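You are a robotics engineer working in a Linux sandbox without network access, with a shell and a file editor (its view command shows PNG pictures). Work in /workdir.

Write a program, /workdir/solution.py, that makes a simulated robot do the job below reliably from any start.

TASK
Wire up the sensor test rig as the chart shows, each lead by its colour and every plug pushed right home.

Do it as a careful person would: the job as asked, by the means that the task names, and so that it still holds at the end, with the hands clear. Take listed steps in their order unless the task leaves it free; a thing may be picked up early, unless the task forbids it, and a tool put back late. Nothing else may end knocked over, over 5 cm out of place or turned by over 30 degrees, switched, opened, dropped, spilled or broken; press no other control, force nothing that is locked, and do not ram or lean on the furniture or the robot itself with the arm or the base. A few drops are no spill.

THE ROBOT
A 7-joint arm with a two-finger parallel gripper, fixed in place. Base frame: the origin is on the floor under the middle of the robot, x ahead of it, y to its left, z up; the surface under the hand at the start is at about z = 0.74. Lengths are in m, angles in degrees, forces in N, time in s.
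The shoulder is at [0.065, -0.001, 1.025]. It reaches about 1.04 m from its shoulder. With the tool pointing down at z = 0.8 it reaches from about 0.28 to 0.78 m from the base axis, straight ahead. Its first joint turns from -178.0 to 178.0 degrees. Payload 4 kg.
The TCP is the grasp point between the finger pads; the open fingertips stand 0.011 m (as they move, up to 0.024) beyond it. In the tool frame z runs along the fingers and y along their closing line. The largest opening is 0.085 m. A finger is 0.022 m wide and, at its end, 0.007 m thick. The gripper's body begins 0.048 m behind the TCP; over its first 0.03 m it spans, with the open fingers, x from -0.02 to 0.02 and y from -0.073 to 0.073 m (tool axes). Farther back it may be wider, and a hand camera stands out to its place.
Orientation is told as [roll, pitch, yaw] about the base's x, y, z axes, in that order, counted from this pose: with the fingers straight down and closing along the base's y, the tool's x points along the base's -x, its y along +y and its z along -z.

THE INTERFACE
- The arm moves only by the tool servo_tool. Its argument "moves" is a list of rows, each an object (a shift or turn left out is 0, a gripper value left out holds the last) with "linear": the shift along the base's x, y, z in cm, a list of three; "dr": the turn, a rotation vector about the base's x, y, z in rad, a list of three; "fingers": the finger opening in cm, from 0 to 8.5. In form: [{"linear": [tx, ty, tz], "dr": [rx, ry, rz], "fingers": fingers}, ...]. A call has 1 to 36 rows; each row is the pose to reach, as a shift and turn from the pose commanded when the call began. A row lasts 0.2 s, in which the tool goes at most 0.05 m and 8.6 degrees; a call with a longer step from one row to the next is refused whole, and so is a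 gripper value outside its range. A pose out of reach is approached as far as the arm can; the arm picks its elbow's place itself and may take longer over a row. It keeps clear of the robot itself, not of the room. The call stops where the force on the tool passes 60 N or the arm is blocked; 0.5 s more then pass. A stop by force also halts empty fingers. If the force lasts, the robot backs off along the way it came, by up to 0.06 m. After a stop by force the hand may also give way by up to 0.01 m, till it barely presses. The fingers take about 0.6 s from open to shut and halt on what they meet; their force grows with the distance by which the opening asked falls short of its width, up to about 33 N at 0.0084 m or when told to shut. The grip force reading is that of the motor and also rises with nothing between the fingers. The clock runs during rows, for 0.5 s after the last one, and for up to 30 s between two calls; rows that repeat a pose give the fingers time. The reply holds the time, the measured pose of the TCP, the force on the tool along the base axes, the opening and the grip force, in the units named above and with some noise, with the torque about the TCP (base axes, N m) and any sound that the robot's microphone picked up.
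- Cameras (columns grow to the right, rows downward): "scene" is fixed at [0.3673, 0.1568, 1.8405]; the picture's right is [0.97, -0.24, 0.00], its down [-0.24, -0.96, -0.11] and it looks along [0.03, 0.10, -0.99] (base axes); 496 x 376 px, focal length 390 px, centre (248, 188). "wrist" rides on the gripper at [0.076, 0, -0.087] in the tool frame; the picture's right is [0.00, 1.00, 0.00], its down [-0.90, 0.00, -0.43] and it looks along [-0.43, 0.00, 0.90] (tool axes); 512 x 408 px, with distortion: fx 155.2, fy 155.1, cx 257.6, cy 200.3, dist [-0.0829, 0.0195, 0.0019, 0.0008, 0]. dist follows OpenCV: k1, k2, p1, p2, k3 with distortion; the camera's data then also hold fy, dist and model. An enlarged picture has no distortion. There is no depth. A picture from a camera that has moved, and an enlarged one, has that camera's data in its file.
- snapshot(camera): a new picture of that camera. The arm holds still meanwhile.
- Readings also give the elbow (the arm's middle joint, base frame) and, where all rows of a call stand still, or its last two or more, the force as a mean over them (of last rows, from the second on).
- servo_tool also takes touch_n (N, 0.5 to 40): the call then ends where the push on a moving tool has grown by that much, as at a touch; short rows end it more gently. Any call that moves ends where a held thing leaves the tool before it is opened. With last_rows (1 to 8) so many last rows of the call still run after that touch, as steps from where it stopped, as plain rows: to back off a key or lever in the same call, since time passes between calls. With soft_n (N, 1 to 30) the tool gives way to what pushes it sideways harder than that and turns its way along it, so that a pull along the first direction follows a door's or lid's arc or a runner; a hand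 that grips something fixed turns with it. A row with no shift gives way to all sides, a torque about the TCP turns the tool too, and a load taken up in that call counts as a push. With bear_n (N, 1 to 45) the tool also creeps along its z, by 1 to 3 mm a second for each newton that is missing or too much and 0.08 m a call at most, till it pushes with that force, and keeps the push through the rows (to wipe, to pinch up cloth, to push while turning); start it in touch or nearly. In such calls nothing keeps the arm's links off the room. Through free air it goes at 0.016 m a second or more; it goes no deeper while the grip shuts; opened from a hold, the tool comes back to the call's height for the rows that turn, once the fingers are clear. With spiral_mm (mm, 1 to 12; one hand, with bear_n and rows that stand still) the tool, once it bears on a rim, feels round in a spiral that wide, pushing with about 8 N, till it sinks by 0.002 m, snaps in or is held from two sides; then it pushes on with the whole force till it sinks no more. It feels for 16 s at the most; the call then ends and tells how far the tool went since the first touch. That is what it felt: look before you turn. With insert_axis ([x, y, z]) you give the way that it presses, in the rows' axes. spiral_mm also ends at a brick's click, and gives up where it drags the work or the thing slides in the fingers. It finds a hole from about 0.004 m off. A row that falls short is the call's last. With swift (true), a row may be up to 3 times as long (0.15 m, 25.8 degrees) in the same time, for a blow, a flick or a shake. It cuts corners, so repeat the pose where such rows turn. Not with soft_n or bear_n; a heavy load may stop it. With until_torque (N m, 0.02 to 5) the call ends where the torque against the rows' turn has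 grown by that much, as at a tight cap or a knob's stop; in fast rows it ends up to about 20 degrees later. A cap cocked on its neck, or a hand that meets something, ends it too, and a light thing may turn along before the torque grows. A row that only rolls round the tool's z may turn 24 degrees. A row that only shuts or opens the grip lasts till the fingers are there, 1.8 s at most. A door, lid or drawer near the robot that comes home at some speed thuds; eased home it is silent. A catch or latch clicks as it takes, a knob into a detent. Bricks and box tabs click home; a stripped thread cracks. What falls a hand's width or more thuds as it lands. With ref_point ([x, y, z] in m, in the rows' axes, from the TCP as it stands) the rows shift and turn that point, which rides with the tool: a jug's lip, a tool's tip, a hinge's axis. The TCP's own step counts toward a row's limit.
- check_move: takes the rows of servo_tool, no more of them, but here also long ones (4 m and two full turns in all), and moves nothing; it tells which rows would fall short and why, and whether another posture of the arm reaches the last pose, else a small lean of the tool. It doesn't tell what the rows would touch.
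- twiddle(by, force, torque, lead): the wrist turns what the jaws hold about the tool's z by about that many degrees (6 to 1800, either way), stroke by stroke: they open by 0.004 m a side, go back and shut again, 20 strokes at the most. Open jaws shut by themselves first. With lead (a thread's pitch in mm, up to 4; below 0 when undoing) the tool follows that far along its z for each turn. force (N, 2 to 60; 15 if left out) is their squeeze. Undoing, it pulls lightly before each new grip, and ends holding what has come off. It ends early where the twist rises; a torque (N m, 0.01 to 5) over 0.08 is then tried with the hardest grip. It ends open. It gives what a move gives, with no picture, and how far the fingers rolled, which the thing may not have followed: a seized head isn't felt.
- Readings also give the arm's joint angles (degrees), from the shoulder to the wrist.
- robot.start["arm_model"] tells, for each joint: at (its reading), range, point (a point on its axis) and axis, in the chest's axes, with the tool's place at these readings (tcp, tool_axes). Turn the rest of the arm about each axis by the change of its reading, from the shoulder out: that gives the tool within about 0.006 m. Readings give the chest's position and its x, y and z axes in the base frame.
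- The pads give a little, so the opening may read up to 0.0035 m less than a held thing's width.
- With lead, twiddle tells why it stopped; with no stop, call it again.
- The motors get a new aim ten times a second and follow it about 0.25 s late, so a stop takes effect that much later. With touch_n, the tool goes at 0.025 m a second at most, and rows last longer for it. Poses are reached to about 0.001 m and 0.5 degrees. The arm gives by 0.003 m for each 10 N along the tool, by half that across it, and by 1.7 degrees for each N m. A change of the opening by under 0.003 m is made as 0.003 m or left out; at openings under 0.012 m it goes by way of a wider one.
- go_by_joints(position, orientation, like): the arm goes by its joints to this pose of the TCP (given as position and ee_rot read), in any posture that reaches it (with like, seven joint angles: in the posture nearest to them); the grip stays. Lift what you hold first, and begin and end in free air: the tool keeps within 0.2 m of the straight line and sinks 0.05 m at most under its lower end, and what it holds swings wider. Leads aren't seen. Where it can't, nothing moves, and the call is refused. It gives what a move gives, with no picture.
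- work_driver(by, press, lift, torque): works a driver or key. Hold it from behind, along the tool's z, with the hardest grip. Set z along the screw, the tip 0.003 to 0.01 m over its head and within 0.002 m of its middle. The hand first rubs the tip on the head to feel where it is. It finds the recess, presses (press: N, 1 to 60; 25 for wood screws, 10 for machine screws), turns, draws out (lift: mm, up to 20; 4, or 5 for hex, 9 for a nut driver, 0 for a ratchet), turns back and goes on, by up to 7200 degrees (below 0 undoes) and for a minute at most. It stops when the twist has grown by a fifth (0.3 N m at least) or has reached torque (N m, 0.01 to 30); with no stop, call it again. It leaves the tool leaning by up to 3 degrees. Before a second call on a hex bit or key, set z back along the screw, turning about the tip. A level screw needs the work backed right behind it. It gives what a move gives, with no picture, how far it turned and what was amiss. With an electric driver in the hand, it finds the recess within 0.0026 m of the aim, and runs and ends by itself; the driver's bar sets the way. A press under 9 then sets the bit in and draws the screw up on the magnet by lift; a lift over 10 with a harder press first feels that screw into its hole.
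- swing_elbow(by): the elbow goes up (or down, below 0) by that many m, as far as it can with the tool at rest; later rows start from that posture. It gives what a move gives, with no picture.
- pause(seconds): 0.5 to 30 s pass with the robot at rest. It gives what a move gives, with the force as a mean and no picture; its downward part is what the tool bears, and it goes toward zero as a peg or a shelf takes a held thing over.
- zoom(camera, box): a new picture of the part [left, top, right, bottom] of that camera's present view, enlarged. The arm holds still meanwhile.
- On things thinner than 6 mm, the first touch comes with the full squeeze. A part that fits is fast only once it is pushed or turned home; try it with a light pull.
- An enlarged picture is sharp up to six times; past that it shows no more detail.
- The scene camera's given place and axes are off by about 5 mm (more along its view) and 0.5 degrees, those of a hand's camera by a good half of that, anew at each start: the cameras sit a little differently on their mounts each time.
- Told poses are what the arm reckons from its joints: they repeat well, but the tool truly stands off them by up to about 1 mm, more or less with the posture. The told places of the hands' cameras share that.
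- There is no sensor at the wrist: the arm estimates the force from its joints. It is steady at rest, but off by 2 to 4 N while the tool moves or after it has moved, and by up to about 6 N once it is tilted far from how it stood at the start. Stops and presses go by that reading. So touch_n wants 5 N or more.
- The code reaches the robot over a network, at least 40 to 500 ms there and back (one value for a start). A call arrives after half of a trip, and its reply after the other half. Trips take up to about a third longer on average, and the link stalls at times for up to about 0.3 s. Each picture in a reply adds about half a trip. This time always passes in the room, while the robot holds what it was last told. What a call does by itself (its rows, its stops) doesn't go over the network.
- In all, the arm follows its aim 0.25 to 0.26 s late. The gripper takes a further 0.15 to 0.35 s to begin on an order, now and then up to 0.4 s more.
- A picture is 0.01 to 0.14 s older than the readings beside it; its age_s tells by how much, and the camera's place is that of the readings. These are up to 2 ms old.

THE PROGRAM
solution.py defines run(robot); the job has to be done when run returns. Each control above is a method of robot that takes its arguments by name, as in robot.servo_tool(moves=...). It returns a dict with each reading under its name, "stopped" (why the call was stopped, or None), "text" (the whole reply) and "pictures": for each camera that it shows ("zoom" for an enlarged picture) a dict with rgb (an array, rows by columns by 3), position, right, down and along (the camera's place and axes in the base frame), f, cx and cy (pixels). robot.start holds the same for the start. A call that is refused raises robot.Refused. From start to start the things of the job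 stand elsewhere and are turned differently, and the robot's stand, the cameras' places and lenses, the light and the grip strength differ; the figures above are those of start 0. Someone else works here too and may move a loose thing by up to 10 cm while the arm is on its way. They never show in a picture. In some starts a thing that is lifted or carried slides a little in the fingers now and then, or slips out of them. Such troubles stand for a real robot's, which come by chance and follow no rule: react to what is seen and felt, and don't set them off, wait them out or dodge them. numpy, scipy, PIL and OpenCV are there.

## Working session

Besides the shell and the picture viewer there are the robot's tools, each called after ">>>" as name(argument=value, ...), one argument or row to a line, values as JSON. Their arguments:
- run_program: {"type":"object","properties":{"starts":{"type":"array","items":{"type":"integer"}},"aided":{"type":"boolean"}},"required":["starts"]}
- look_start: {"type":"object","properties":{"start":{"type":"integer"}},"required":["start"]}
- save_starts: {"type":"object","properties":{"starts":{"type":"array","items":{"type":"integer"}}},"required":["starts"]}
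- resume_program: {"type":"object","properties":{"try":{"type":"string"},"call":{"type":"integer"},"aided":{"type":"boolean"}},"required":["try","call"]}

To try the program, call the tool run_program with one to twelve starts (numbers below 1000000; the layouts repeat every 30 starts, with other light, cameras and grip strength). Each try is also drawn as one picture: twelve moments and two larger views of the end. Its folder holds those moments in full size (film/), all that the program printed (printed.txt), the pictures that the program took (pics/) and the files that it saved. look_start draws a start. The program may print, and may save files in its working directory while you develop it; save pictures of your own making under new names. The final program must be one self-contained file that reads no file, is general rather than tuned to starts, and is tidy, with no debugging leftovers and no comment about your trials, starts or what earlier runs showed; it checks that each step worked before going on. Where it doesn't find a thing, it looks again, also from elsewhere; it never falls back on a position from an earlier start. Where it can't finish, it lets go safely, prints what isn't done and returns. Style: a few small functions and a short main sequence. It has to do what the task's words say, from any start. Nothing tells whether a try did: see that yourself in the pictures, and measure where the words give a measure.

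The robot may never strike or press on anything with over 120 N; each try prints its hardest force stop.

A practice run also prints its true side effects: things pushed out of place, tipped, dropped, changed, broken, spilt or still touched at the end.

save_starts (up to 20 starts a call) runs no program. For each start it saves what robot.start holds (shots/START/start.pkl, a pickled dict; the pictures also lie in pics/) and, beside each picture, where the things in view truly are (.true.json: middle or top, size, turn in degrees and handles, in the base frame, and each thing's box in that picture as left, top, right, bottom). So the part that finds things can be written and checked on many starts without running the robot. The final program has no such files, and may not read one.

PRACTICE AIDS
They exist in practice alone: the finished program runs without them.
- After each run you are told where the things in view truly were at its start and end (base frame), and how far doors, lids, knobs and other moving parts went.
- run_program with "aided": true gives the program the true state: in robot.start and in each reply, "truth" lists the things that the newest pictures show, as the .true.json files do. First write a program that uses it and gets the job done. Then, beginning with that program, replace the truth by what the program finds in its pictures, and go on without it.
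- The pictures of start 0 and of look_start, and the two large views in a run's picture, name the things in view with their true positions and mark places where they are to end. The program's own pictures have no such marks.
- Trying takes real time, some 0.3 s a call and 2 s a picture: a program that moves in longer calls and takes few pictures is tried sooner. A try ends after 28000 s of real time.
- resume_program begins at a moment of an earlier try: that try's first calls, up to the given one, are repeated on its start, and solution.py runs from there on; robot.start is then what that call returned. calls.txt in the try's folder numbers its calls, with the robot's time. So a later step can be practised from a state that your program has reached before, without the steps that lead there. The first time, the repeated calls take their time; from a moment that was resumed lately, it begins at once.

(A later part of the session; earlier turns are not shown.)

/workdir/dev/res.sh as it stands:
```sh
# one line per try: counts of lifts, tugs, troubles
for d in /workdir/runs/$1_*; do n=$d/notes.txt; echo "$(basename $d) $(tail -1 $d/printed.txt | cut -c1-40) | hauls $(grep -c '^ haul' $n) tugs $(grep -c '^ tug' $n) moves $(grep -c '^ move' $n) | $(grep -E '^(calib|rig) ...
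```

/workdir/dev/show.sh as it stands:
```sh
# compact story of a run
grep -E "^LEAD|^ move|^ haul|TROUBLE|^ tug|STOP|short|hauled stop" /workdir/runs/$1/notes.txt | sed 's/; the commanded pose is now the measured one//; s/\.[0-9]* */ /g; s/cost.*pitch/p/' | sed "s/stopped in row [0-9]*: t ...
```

>>> run_program(
  starts=[73,74,75,76,77,78,89,97,98,81,80,95],
  aided=false,
)

```text
start 73: the program ran to its end; ended at 1646 s after 646 calls; force stops 0; side effects: none; picture: runs/038_start73/film.png
truly, at the start (base frame, m): blue lead middle [0.464, -0.001, 0.744]; blue plug middle [0.466, 0.121, 0.745], turned -28.0 degrees; blue plug middle [0.561, 0.08, 0.744], turned -26.0 degrees; yellow lead middle [0.234, 0.354, 0.743]; yellow plug middle [0.329, 0.437, 0.746], turned -73.0 degrees; yellow plug middle [0.359, 0.338, 0.746], turned -73.0 degrees; green lead middle [0.438, 0.095, 0.743]; green plug middle [0.486, 0.208, 0.746], turned -50.0 degrees; green plug middle [0.557, 0.14, 0.746], turned -43.0 degrees; white lead middle [0.464, 0.144, 0.743]; white plug middle [0.467, 0.27, 0.744], turned -31.0 degrees; white plug middle [0.561, 0.219, 0.744], turned -23.0 degrees; red lead middle [0.593, -0.017, 0.743]; red plug middle [0.65, 0.094, 0.745], turned -52.0 degrees; red plug middle [0.714, 0.012, 0.745], turned -52.0 degrees
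truly, at the end (base frame, m): blue lead middle [0.362, 0.299, 0.763]; blue plug middle [0.365, 0.443, 0.782], turned -45.0 degrees; blue plug middle [0.506, 0.301, 0.782], turned -45.0 degrees; yellow lead middle [0.411, 0.245, 0.761]; yellow plug middle [0.438, 0.374, 0.782], turned -45.0 degrees; yellow plug middle [0.537, 0.275, 0.782], turned -45.0 degrees; green lead middle [0.546, 0.112, 0.76]; green plug middle [0.565, 0.247, 0.782], turned -45.0 degrees; green plug middle [0.678, 0.134, 0.782], turned -45.0 degrees; white lead middle [0.588, 0.073, 0.763]; white plug middle [0.591, 0.216, 0.782], turned -45.0 degrees; white plug middle [0.731, 0.076, 0.782], turned -45.0 degrees; red lead middle [0.638, 0.034, 0.763]; red plug middle [0.62, 0.188, 0.782], turned -45.0 degrees; red plug middle [0.793, 0.015, 0.782], turned -45.0 degrees; parcel tape roll middle [1.061, -0.24, 0.764], turned 135.0 degrees
All ten plugs are home.

start 74: the program ran to its end; ended at 1847 s after 654 calls; force stops 0; side effects: none; picture: runs/038_start74/film.png
truly, at the start (base frame, m): blue lead middle [0.365, -0.181, 0.744]; blue plug middle [0.47, -0.105, 0.744], turned -76.0 degrees; blue plug middle [0.48, -0.21, 0.744], turned -74.0 degrees; yellow lead middle [0.35, 0.091, 0.743]; yellow plug middle [0.433, 0.188, 0.746], turned -64.0 degrees; yellow plug middle [0.475, 0.092, 0.746], turned -58.0 degrees; green lead middle [0.367, -0.125, 0.744]; green plug middle [0.465, -0.051, 0.746], turned -80.0 degrees; green plug middle [0.493, -0.15, 0.746], turned -77.0 degrees; white lead middle [0.315, -0.035, 0.744]; white plug middle [0.37, 0.071, 0.745], turned -57.0 degrees; white plug middle [0.444, -0.009, 0.744], turned -57.0 degrees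; red lead middle [0.323, -0.283, 0.744]; red plug middle [0.425, -0.213, 0.745], turned -81.0 degrees; red plug middle [0.444, -0.316, 0.745], turned -80.0 degrees
truly, at the end (base frame, m): blue lead middle [0.417, 0.105, 0.763]; blue plug middle [0.521, 0.205, 0.782], turned -90.0 degrees; blue plug middle [0.521, 0.005, 0.782], turned -90.0 degrees; yellow lead middle [0.413, 0.033, 0.76]; yellow plug middle [0.524, 0.105, 0.782], turned -90.0 degrees; yellow plug middle [0.524, -0.035, 0.782], turned -90.0 degrees; green lead middle [0.415, -0.154, 0.76]; green plug middle [0.524, -0.075, 0.781], turned -90.0 degrees; green plug middle [0.524, -0.235, 0.782], turned -90.0 degrees; white lead middle [0.417, -0.215, 0.762]; white plug middle [0.521, -0.115, 0.782], turned -90.0 degrees; white plug middle [0.521, -0.313, 0.782], turned -90.0 degrees; red lead middle [0.425, -0.277, 0.762]; red plug middle [0.521, -0.155, 0.782], turned -90.0 degrees; red plug middle [0.521, -0.4, 0.782], turned -90.0 degrees; parcel tape roll middle [0.53, -0.77, 0.764], turned 90.0 degrees
All ten plugs are home.

start 75: the program ran to its end; ended at 1904 s after 742 calls; force stops 0; side effects: none; picture: runs/038_start75/film.png
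truly, at the start (base frame, m): blue lead middle [0.425, 0.048, 0.744]; blue plug middle [0.484, 0.157, 0.744], turned -50.0 degrees; blue plug middle [0.546, 0.075, 0.744], turned -54.0 degrees; yellow lead middle [0.154, 0.29, 0.743]; yellow plug middle [0.235, 0.387, 0.746], turned -64.0 degrees; yellow plug middle [0.28, 0.293, 0.746], turned -64.0 degrees; green lead middle [0.458, 0.114, 0.743]; green plug middle [0.52, 0.224, 0.746], turned -53.0 degrees; green plug middle [0.582, 0.14, 0.746], turned -54.0 degrees; white lead middle [0.327, 0.2, 0.743]; white plug middle [0.387, 0.309, 0.744], turned -53.0 degrees; white plug middle [0.449, 0.226, 0.744], turned -53.0 degrees; red lead middle [0.811, -0.121, 0.743]; red plug middle [0.785, 0.001, 0.745], turned -13.0 degrees; red plug middle [0.887, -0.022, 0.745], turned -13.0 degrees
truly, at the end (base frame, m): blue lead middle [0.362, 0.299, 0.764]; blue plug middle [0.365, 0.443, 0.782], turned -45.0 degrees; blue plug middle [0.506, 0.301, 0.782], turned -45.0 degrees; yellow lead middle [0.407, 0.248, 0.76]; yellow plug middle [0.437, 0.374, 0.781], turned -45.0 degrees; yellow plug middle [0.537, 0.275, 0.781], turned -45.0 degrees; green lead middle [0.547, 0.11, 0.76]; green plug middle [0.565, 0.246, 0.781], turned -45.0 degrees; green plug middle [0.678, 0.133, 0.781], turned -45.0 degrees; white lead middle [0.588, 0.074, 0.762]; white plug middle [0.591, 0.216, 0.782], turned -45.0 degrees; white plug middle [0.731, 0.076, 0.782], turned -45.0 degrees; red lead middle [0.638, 0.033, 0.763]; red plug middle [0.62, 0.188, 0.782], turned -45.0 degrees; red plug middle [0.793, 0.015, 0.782], turned -45.0 degrees; wiring chart middle [0.823, 0.359, 0.873], turned -39.0 degrees
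All ten plugs are home.

start 76: the program ran to its end; ended at 1671 s after 654 calls; force stops 0; side effects: none; picture: runs/038_start76/film.png
truly, at the start (base frame, m): blue lead middle [0.521, 0.01, 0.743]; blue plug middle [0.564, 0.126, 0.744], turned -45.0 degrees; blue plug middle [0.637, 0.053, 0.744], turned -45.0 degrees; yellow lead middle [0.189, 0.327, 0.743]; yellow plug middle [0.246, 0.44, 0.746], turned -51.0 degrees; yellow plug middle [0.311, 0.359, 0.746], turned -51.0 degrees; green lead middle [0.377, 0.144, 0.743]; green plug middle [0.424, 0.261, 0.746], turned -46.0 degrees; green plug middle [0.495, 0.185, 0.746], turned -46.0 degrees; white lead middle [0.281, 0.124, 0.742]; white plug middle [0.321, 0.243, 0.744], turned -43.0 degrees; white plug middle [0.395, 0.17, 0.744], turned -42.0 degrees; red lead middle [0.643, -0.121, 0.743]; red plug middle [0.649, 0.003, 0.745], turned -28.0 degrees; red plug middle [0.741, -0.045, 0.745], turned -28.0 degrees
truly, at the end (base frame, m): blue lead middle [0.327, 0.334, 0.763]; blue plug middle [0.329, 0.478, 0.782], turned -45.0 degrees; blue plug middle [0.471, 0.337, 0.782], turned -45.0 degrees; yellow lead middle [0.372, 0.283, 0.76]; yellow plug middle [0.402, 0.409, 0.781], turned -45.0 degrees; yellow plug middle [0.501, 0.31, 0.781], turned -45.0 degrees; green lead middle [0.509, 0.148, 0.76]; green plug middle [0.53, 0.282, 0.782], turned -45.0 degrees; green plug middle [0.643, 0.169, 0.781], turned -45.0 degrees; white lead middle [0.552, 0.109, 0.761]; white plug middle [0.556, 0.252, 0.782], turned -45.0 degrees; white plug middle [0.696, 0.112, 0.782], turned -45.0 degrees; red lead middle [0.603, 0.069, 0.761]; red plug middle [0.584, 0.223, 0.781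], turned -45.0 degrees; red plug middle [0.757, 0.05, 0.782], turned -45.0 degrees; parcel tape roll middle [1.025, -0.205, 0.764], turned 135.0 degrees
All ten plugs are home.

start 77: the program ran to its end; ended at 2093 s after 723 calls; force stops 0; side effects: none; picture: runs/038_start77/film.png
truly, at the start (base frame, m): blue lead middle [0.312, -0.275, 0.744]; blue plug middle [0.431, -0.237, 0.744], turned -97.0 degrees; blue plug middle [0.418, -0.34, 0.744], turned -97.0 degrees; yellow lead middle [0.29, 0.006, 0.743]; yellow plug middle [0.368, 0.105, 0.746], turned -62.0 degrees; yellow plug middle [0.416, 0.013, 0.746], turned -62.0 degrees; green lead middle [0.384, -0.133, 0.743]; green plug middle [0.505, -0.096, 0.746], turned -97.0 degrees; green plug middle [0.49, -0.2, 0.746], turned -94.0 degrees; white lead middle [0.324, -0.129, 0.744]; white plug middle [0.417, -0.054, 0.744], turned -79.0 degrees; white plug middle [0.451, -0.153, 0.744], turned -78.0 degrees; red lead middle [0.361, -0.334, 0.743]; red plug middle [0.486, -0.325, 0.745], turned -110.0 degrees; red plug middle [0.45, -0.422, 0.745], turned -110.0 degrees
truly, at the end (base frame, m): blue lead middle [0.417, 0.055, 0.764]; blue plug middle [0.521, 0.155, 0.782], turned -90.0 degrees; blue plug middle [0.521, -0.045, 0.782], turned -90.0 degrees; yellow lead middle [0.413, -0.018, 0.76]; yellow plug middle [0.524, 0.055, 0.782], turned -90.0 degrees; yellow plug middle [0.524, -0.085, 0.781], turned -90.0 degrees; green lead middle [0.415, -0.208, 0.76]; green plug middle [0.524, -0.125, 0.782], turned -90.0 degrees; green plug middle [0.524, -0.285, 0.782], turned -90.0 degrees; white lead middle [0.417, -0.263, 0.763]; white plug middle [0.521,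 -0.165, 0.782], turned -90.0 degrees; white plug middle [0.521, -0.363, 0.782], turned -90.0 degrees; red lead middle [0.425, -0.327, 0.762]; red plug middle [0.521, -0.205, 0.782], turned -90.0 degrees; red plug middle [0.521, -0.45, 0.782], turned -90.0 degrees; parcel tape roll middle [0.53, -0.82, 0.764], turned 90.0 degrees
All ten plugs are home.

start 78: the program ran to its end; ended at 1680 s after 678 calls; force stops 0; side effects: none; picture: runs/038_start78/film.png
truly, at the start (base frame, m): blue lead middle [0.488, 0.044, 0.744]; blue plug middle [0.531, 0.16, 0.745], turned -44.0 degrees; blue plug middle [0.605, 0.087, 0.744], turned -46.0 degrees; yellow lead middle [0.348, 0.277, 0.743]; yellow plug middle [0.352, 0.403, 0.746], turned -26.0 degrees; yellow plug middle [0.445, 0.357, 0.746], turned -26.0 degrees; green lead middle [0.484, 0.152, 0.743]; green plug middle [0.54, 0.266, 0.746], turned -51.0 degrees; green plug middle [0.606, 0.185, 0.746], turned -50.0 degrees; white lead middle [0.457, 0.177, 0.744]; white plug middle [0.481, 0.299, 0.744], turned -38.0 degrees; white plug middle [0.566, 0.238, 0.744], turned -37.0 degrees; red lead middle [0.594, -0.082, 0.742]; red plug middle [0.688, 0.0, 0.745], turned -74.0 degrees; red plug middle [0.717, -0.1, 0.745], turned -74.0 degrees
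truly, at the end (base frame, m): blue lead middle [0.397, 0.336, 0.762]; blue plug middle [0.4, 0.478, 0.782], turned -45.0 degrees; blue plug middle [0.542, 0.337, 0.782], turned -45.0 degrees; yellow lead middle [0.446, 0.28, 0.761]; yellow plug middle [0.473, 0.41, 0.782], turned -45.0 degrees; yellow plug middle [0.572, 0.311, 0.782], turned -45.0 degrees; green lead middle [0.578, 0.15, 0.761]; green plug middle [0.601, 0.282, 0.782], turned -45.0 degrees; green plug middle [0.713, 0.169, 0.782], turned -45.0 degrees; white lead middle [0.622, 0.109, 0.763]; white plug middle [0.627, 0.252, 0.782], turned -45.0 degrees; white plug middle [0.767, 0.112, 0.782], turned -45.0 degrees; red lead middle [0.673, 0.069, 0.765]; red plug middle [0.655, 0.224, 0.782], turned -45.0 degrees; red plug middle [0.828, 0.05, 0.782], turned -45.0 degrees; parcel tape roll middle [1.096, -0.205, 0.764], turned 135.0 degrees
All ten plugs are home.

start 89: the program ran to its end; ended at 2787 s after 921 calls; force stops 0; side effects: none; picture: runs/038_start89/film.png
truly, at the start (base frame, m): blue lead middle [0.462, 0.146, 0.743]; blue plug middle [0.517, 0.258, 0.744], turned -51.0 degrees; blue plug middle [0.582, 0.177, 0.744], turned -51.0 degrees; yellow lead middle [0.183, 0.319, 0.744]; yellow plug middle [0.183, 0.447, 0.746], turned -23.0 degrees; yellow plug middle [0.277, 0.401, 0.746], turned -24.0 degrees; green lead middle [0.33, 0.292, 0.746]; green plug middle [0.377, 0.407, 0.746], turned -46.0 degrees; green plug middle [0.448, 0.332, 0.746], turned -47.0 degrees; white lead middle [0.23, 0.249, 0.743]; white plug middle [0.304, 0.35, 0.745], turned -56.0 degrees; white plug middle [0.353, 0.259, 0.744], turned -63.0 degrees; red lead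 middle [0.472, 0.014, 0.743]; red plug middle [0.464, 0.138, 0.746], turned -21.0 degrees; red plug middle [0.561, 0.101, 0.745], turned -21.0 degrees
truly, at the end (base frame, m): blue lead middle [0.257, 0.405, 0.763]; blue plug middle [0.259, 0.549, 0.782], turned -45.0 degrees; blue plug middle [0.4, 0.407, 0.782], turned -45.0 degrees; yellow lead middle [0.304, 0.352, 0.762]; yellow plug middle [0.332, 0.48, 0.782], turned -45.0 degrees; yellow plug middle [0.431, 0.381, 0.782], turned -45.0 degrees; green lead middle [0.439, 0.221, 0.763]; green plug middle [0.459, 0.353, 0.782], turned -45.0 degrees; green plug middle [0.572, 0.24, 0.782], turned -45.0 degrees; white lead middle [0.481, 0.179, 0.764]; white plug middle [0.485, 0.322, 0.782], turned -45.0 degrees; white plug middle [0.625, 0.182, 0.782], turned -45.0 degrees; red lead middle [0.529, 0.146, 0.765]; red plug middle [0.514, 0.294, 0.782], turned -45.0 degrees; red plug middle [0.687, 0.121, 0.782], turned 135.0 degrees; parcel tape roll middle [0.955, -0.134, 0.764], turned 135.0 degrees
All ten plugs are home.

start 97: the program ran to its end; ended at 1537 s after 601 calls; force stops 0; side effects: none; picture: runs/038_start97/film.png
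truly, at the start (base frame, m): blue lead middle [0.436, 0.139, 0.743]; blue plug middle [0.514, 0.246, 0.744], turned -64.0 degrees; blue plug middle [0.55, 0.145, 0.744], turned -49.0 degrees; yellow lead middle [0.205, 0.368, 0.743]; yellow plug middle [0.269, 0.476, 0.746], turned -55.0 degrees; yellow plug middle [0.329, 0.391, 0.746], turned -55.0 degrees; green lead middle [0.415, 0.146, 0.744]; green plug middle [0.469, 0.259, 0.746], turned -50.0 degrees; green plug middle [0.537, 0.18, 0.746], turned -51.0 degrees; white lead middle [0.298, 0.274, 0.743]; white plug middle [0.379, 0.369, 0.744], turned -65.0 degrees; white plug middle [0.423, 0.274, 0.744], turned -65.0 degrees; red lead middle [0.678, -0.087, 0.743]; red plug middle [0.644, 0.033, 0.745], turned -9.0 degrees; red plug middle [0.747, 0.017, 0.745], turned -9.0 degrees
truly, at the end (base frame, m): blue lead middle [0.327, 0.334, 0.763]; blue plug middle [0.33, 0.478, 0.782], turned -45.0 degrees; blue plug middle [0.471, 0.337, 0.782], turned -45.0 degrees; yellow lead middle [0.375, 0.28, 0.76]; yellow plug middle [0.402, 0.409, 0.782], turned -45.0 degrees; yellow plug middle [0.501, 0.31, 0.781], turned -45.0 degrees; green lead middle [0.508, 0.15, 0.759]; green plug middle [0.53, 0.282, 0.781], turned -45.0 degrees; green plug middle [0.643, 0.169, 0.781], turned -45.0 degrees; white lead middle [0.552, 0.108, 0.763]; white plug middle [0.556, 0.252, 0.782], turned -45.0 degrees; white plug middle [0.696, 0.112, 0.782], turned -45.0 degrees; red lead middle [0.603, 0.069, 0.761]; red plug middle [0.584, 0.224, 0.782], turned -45.0 degrees; red plug middle [0.758, 0.05, 0.782], turned -45.0 degrees; parcel tape roll middle [1.025, -0.205, 0.764], turned 135.0 degrees
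All ten plugs are home.

start 98: the program ran to its end; ended at 1679 s after 627 calls; force stops 0; side effects: none; picture: runs/038_start98/film.png
truly, at the start (base frame, m): blue lead middle [0.421, 0.171, 0.745]; blue plug middle [0.428, 0.301, 0.744], turned -24.0 degrees; blue plug middle [0.524, 0.236, 0.745], turned -26.0 degrees; yellow lead middle [0.225, 0.289, 0.743]; yellow plug middle [0.195, 0.411, 0.746], turned -11.0 degrees; yellow plug middle [0.297, 0.392, 0.746], turned -10.0 degrees; green lead middle [0.356, 0.215, 0.743]; green plug middle [0.407, 0.33, 0.746], turned -46.0 degrees; green plug middle [0.477, 0.252, 0.746], turned -48.0 degrees; white lead middle [0.3, 0.36, 0.743]; white plug middle [0.327, 0.481, 0.744], turned -38.0 degrees; white plug middle [0.41, 0.418, 0.744], turned -38.0 degrees; red lead middle [0.524, 0.13, 0.743]; red plug middle [0.607, 0.222, 0.745], turned -67.0 degrees; red plug middle [0.649, 0.127, 0.745], turned -66.0 degrees; wiring chart middle [0.721, 0.49, 0.873], turned -45.0 degrees
truly, at the end (base frame, m): blue lead middle [0.292, 0.441, 0.761]; blue plug middle [0.435, 0.443, 0.782], turned -45.0 degrees; yellow lead middle [0.336, 0.389, 0.76]; yellow plug middle [0.367, 0.516, 0.781], turned -45.0 degrees; yellow plug middle [0.466, 0.417, 0.782], turned -45.0 degrees; green lead middle [0.473, 0.255, 0.76]; green plug middle [0.494, 0.388, 0.782], turned -45.0 degrees; green plug middle [0.608, 0.275, 0.782], turned -45.0 degrees; white lead middle [0.517, 0.215, 0.764]; white plug middle [0.52, 0.358, 0.783], turned -45.0 degrees; white plug middle [0.661, 0.218, 0.782], turned -45.0 degrees; red lead middle [0.567, 0.175, 0.762]; red plug middle [0.549, 0.33, 0.782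], turned -45.0 degrees; red plug middle [0.722, 0.156, 0.782], turned -45.0 degrees; wiring chart middle [0.721, 0.49, 0.873], turned -45.0 degrees; parcel tape roll middle [0.99, -0.099, 0.764], turned 135.0 degrees
All ten plugs are home.

start 81: the program ran to its end; ended at 1825 s after 716 calls; force stops 0; side effects: none; picture: runs/038_start81/film.png
truly, at the start (base frame, m): blue lead middle [0.276, -0.319, 0.744]; blue plug middle [0.374, -0.242, 0.744], turned -75.0 degrees; blue plug middle [0.398, -0.342, 0.744], turned -77.0 degrees; yellow lead middle [0.29, -0.025, 0.744]; yellow plug middle [0.396, 0.043, 0.746], turned -81.0 degrees; yellow plug middle [0.411, -0.06, 0.746], turned -81.0 degrees; green lead middle [0.345, -0.279, 0.743]; green plug middle [0.454, -0.214, 0.746], turned -84.0 degrees; green plug middle [0.465, -0.318, 0.746], turned -84.0 degrees; white lead middle [0.389, -0.096, 0.743]; white plug middle [0.499, -0.038, 0.744], turned -87.0 degrees; white plug middle [0.504, -0.142, 0.744], turned -88.0 degrees; red lead middle [0.403, -0.641, 0.743]; red plug middle [0.474, -0.539, 0.745], turned -59.0 degrees; red plug middle [0.527, -0.628, 0.745], turned -59.0 degrees
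truly, at the end (base frame, m): blue lead middle [0.418, -0.045, 0.763]; blue plug middle [0.521, 0.055, 0.782], turned -90.0 degrees; blue plug middle [0.521, -0.145, 0.782], turned -90.0 degrees; yellow lead middle [0.414, -0.117, 0.759]; yellow plug middle [0.524, -0.045, 0.782], turned -90.0 degrees; yellow plug middle [0.524, -0.185, 0.781], turned -90.0 degrees; green lead middle [0.415, -0.304, 0.76]; green plug middle [0.524, -0.225, 0.782], turned -90.0 degrees; green plug middle [0.524, -0.385, 0.782], turned -90.0 degrees; white lead middle [0.417, -0.364, 0.763]; white plug middle [0.521, -0.265, 0.782], turned -90.0 degrees; white plug middle [0.521, -0.463, 0.782], turned -90.0 degrees; red lead middle [0.425, -0.428, 0.762]; red plug middle [0.521, -0.305, 0.782], turned -90.0 degrees; red plug middle [0.521, -0.55, 0.782], turned -90.0 degrees; parcel tape roll middle [0.53, -0.92, 0.764], turned 90.0 degrees
All ten plugs are home.

start 80: the program ran to its end; ended at 1955 s after 776 calls; force stops 0; side effects: none; picture: runs/038_start80/film.png
truly, at the start (base frame, m): blue lead middle [0.515, 0.06, 0.744]; blue plug middle [0.536, 0.183, 0.744], turned -34.0 degrees; blue plug middle [0.621, 0.124, 0.744], turned -34.0 degrees; yellow lead middle [0.252, 0.264, 0.743]; yellow plug middle [0.32, 0.37, 0.746], turned -57.0 degrees; yellow plug middle [0.376, 0.282, 0.746], turned -58.0 degrees; green lead middle [0.479, 0.12, 0.743]; green plug middle [0.524, 0.239, 0.746], turned -45.0 degrees; green plug middle [0.597, 0.165, 0.746], turned -45.0 degrees; white lead middle [0.387, 0.239, 0.743]; white plug middle [0.416, 0.36, 0.744], turned -38.0 degrees; white plug middle [0.498, 0.297, 0.744], turned -38.0 degrees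; red lead middle [0.611, -0.08, 0.743]; red plug middle [0.701, 0.006, 0.745], turned -71.0 degrees; red plug middle [0.735, -0.092, 0.745], turned -71.0 degrees
truly, at the end (base frame, m): blue lead middle [0.398, 0.335, 0.762]; blue plug middle [0.4, 0.478, 0.782], turned -45.0 degrees; blue plug middle [0.542, 0.336, 0.782], turned -45.0 degrees; yellow lead middle [0.443, 0.284, 0.761]; yellow plug middle [0.473, 0.409, 0.782], turned -45.0 degrees; yellow plug middle [0.572, 0.31, 0.782], turned -45.0 degrees; green lead middle [0.578, 0.151, 0.76]; green plug middle [0.601, 0.282, 0.782], turned -45.0 degrees; green plug middle [0.714, 0.169, 0.782], turned -45.0 degrees; white lead middle [0.624, 0.108, 0.763]; white plug middle [0.627, 0.252, 0.782], turned -45.0 degrees; white plug middle [0.767, 0.112, 0.782], turned -45.0 degrees; red lead middle [0.674, 0.069, 0.762]; red plug middle [0.655, 0.224, 0.782], turned -45.0 degrees; red plug middle [0.828, 0.05, 0.782], turned -45.0 degrees; red log book middle [1.128, 0.187, 0.749], turned -53.0 degrees
All ten plugs are home.

start 95: the program ran to its end; ended at 2580 s after 890 calls; force stops 0; side effects: none; picture: runs/038_start95/film.png
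truly, at the start (base frame, m): blue lead middle [0.252, -0.232, 0.743]; blue plug middle [0.36, -0.171, 0.744], turned -86.0 degrees; blue plug middle [0.368, -0.275, 0.744], turned -85.0 degrees; yellow lead middle [0.297, 0.078, 0.744]; yellow plug middle [0.402, 0.149, 0.746], turned -79.0 degrees; yellow plug middle [0.42, 0.047, 0.746], turned -82.0 degrees; green lead middle [0.34, -0.286, 0.743]; green plug middle [0.445, -0.215, 0.746], turned -80.0 degrees; green plug middle [0.463, -0.318, 0.746], turned -80.0 degrees; white lead middle [0.358, 0.007, 0.743]; white plug middle [0.481, -0.009, 0.744], turned -122.0 degrees; white plug middle [0.426, -0.097, 0.744], turned -122.0 degrees; red lead middle [0.377, -0.56, 0.743]; red plug middle [0.481, -0.491, 0.745], turned -81.0 degrees; red plug middle [0.497, -0.594, 0.745], turned -81.0 degrees
truly, at the end (base frame, m): blue lead middle [0.418, 0.005, 0.762]; blue plug middle [0.521, 0.105, 0.782], turned -90.0 degrees; blue plug middle [0.521, -0.095, 0.782], turned -90.0 degrees; yellow lead middle [0.414, -0.068, 0.76]; yellow plug middle [0.524, 0.005, 0.782], turned -90.0 degrees; yellow plug middle [0.524, -0.135, 0.782], turned -90.0 degrees; green lead middle [0.415, -0.257, 0.76]; green plug middle [0.524, -0.175, 0.782], turned -90.0 degrees; green plug middle [0.524, -0.335, 0.782], turned -90.0 degrees; white lead middle [0.417, -0.314, 0.763]; white plug middle [0.521, -0.215, 0.782], turned -90.0 degrees; white plug middle [0.521, -0.413, 0.782], turned -90.0 degrees; red lead middle [0.425, -0.378, 0.762]; red plug middle [0.521, -0.255, 0.782], turned -90.0 degrees; red plug middle [0.521, -0.5, 0.782], turned -90.0 degrees; parcel tape roll middle [0.53, -0.87, 0.764], turned 90.0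 degrees
All ten plugs are home.
```

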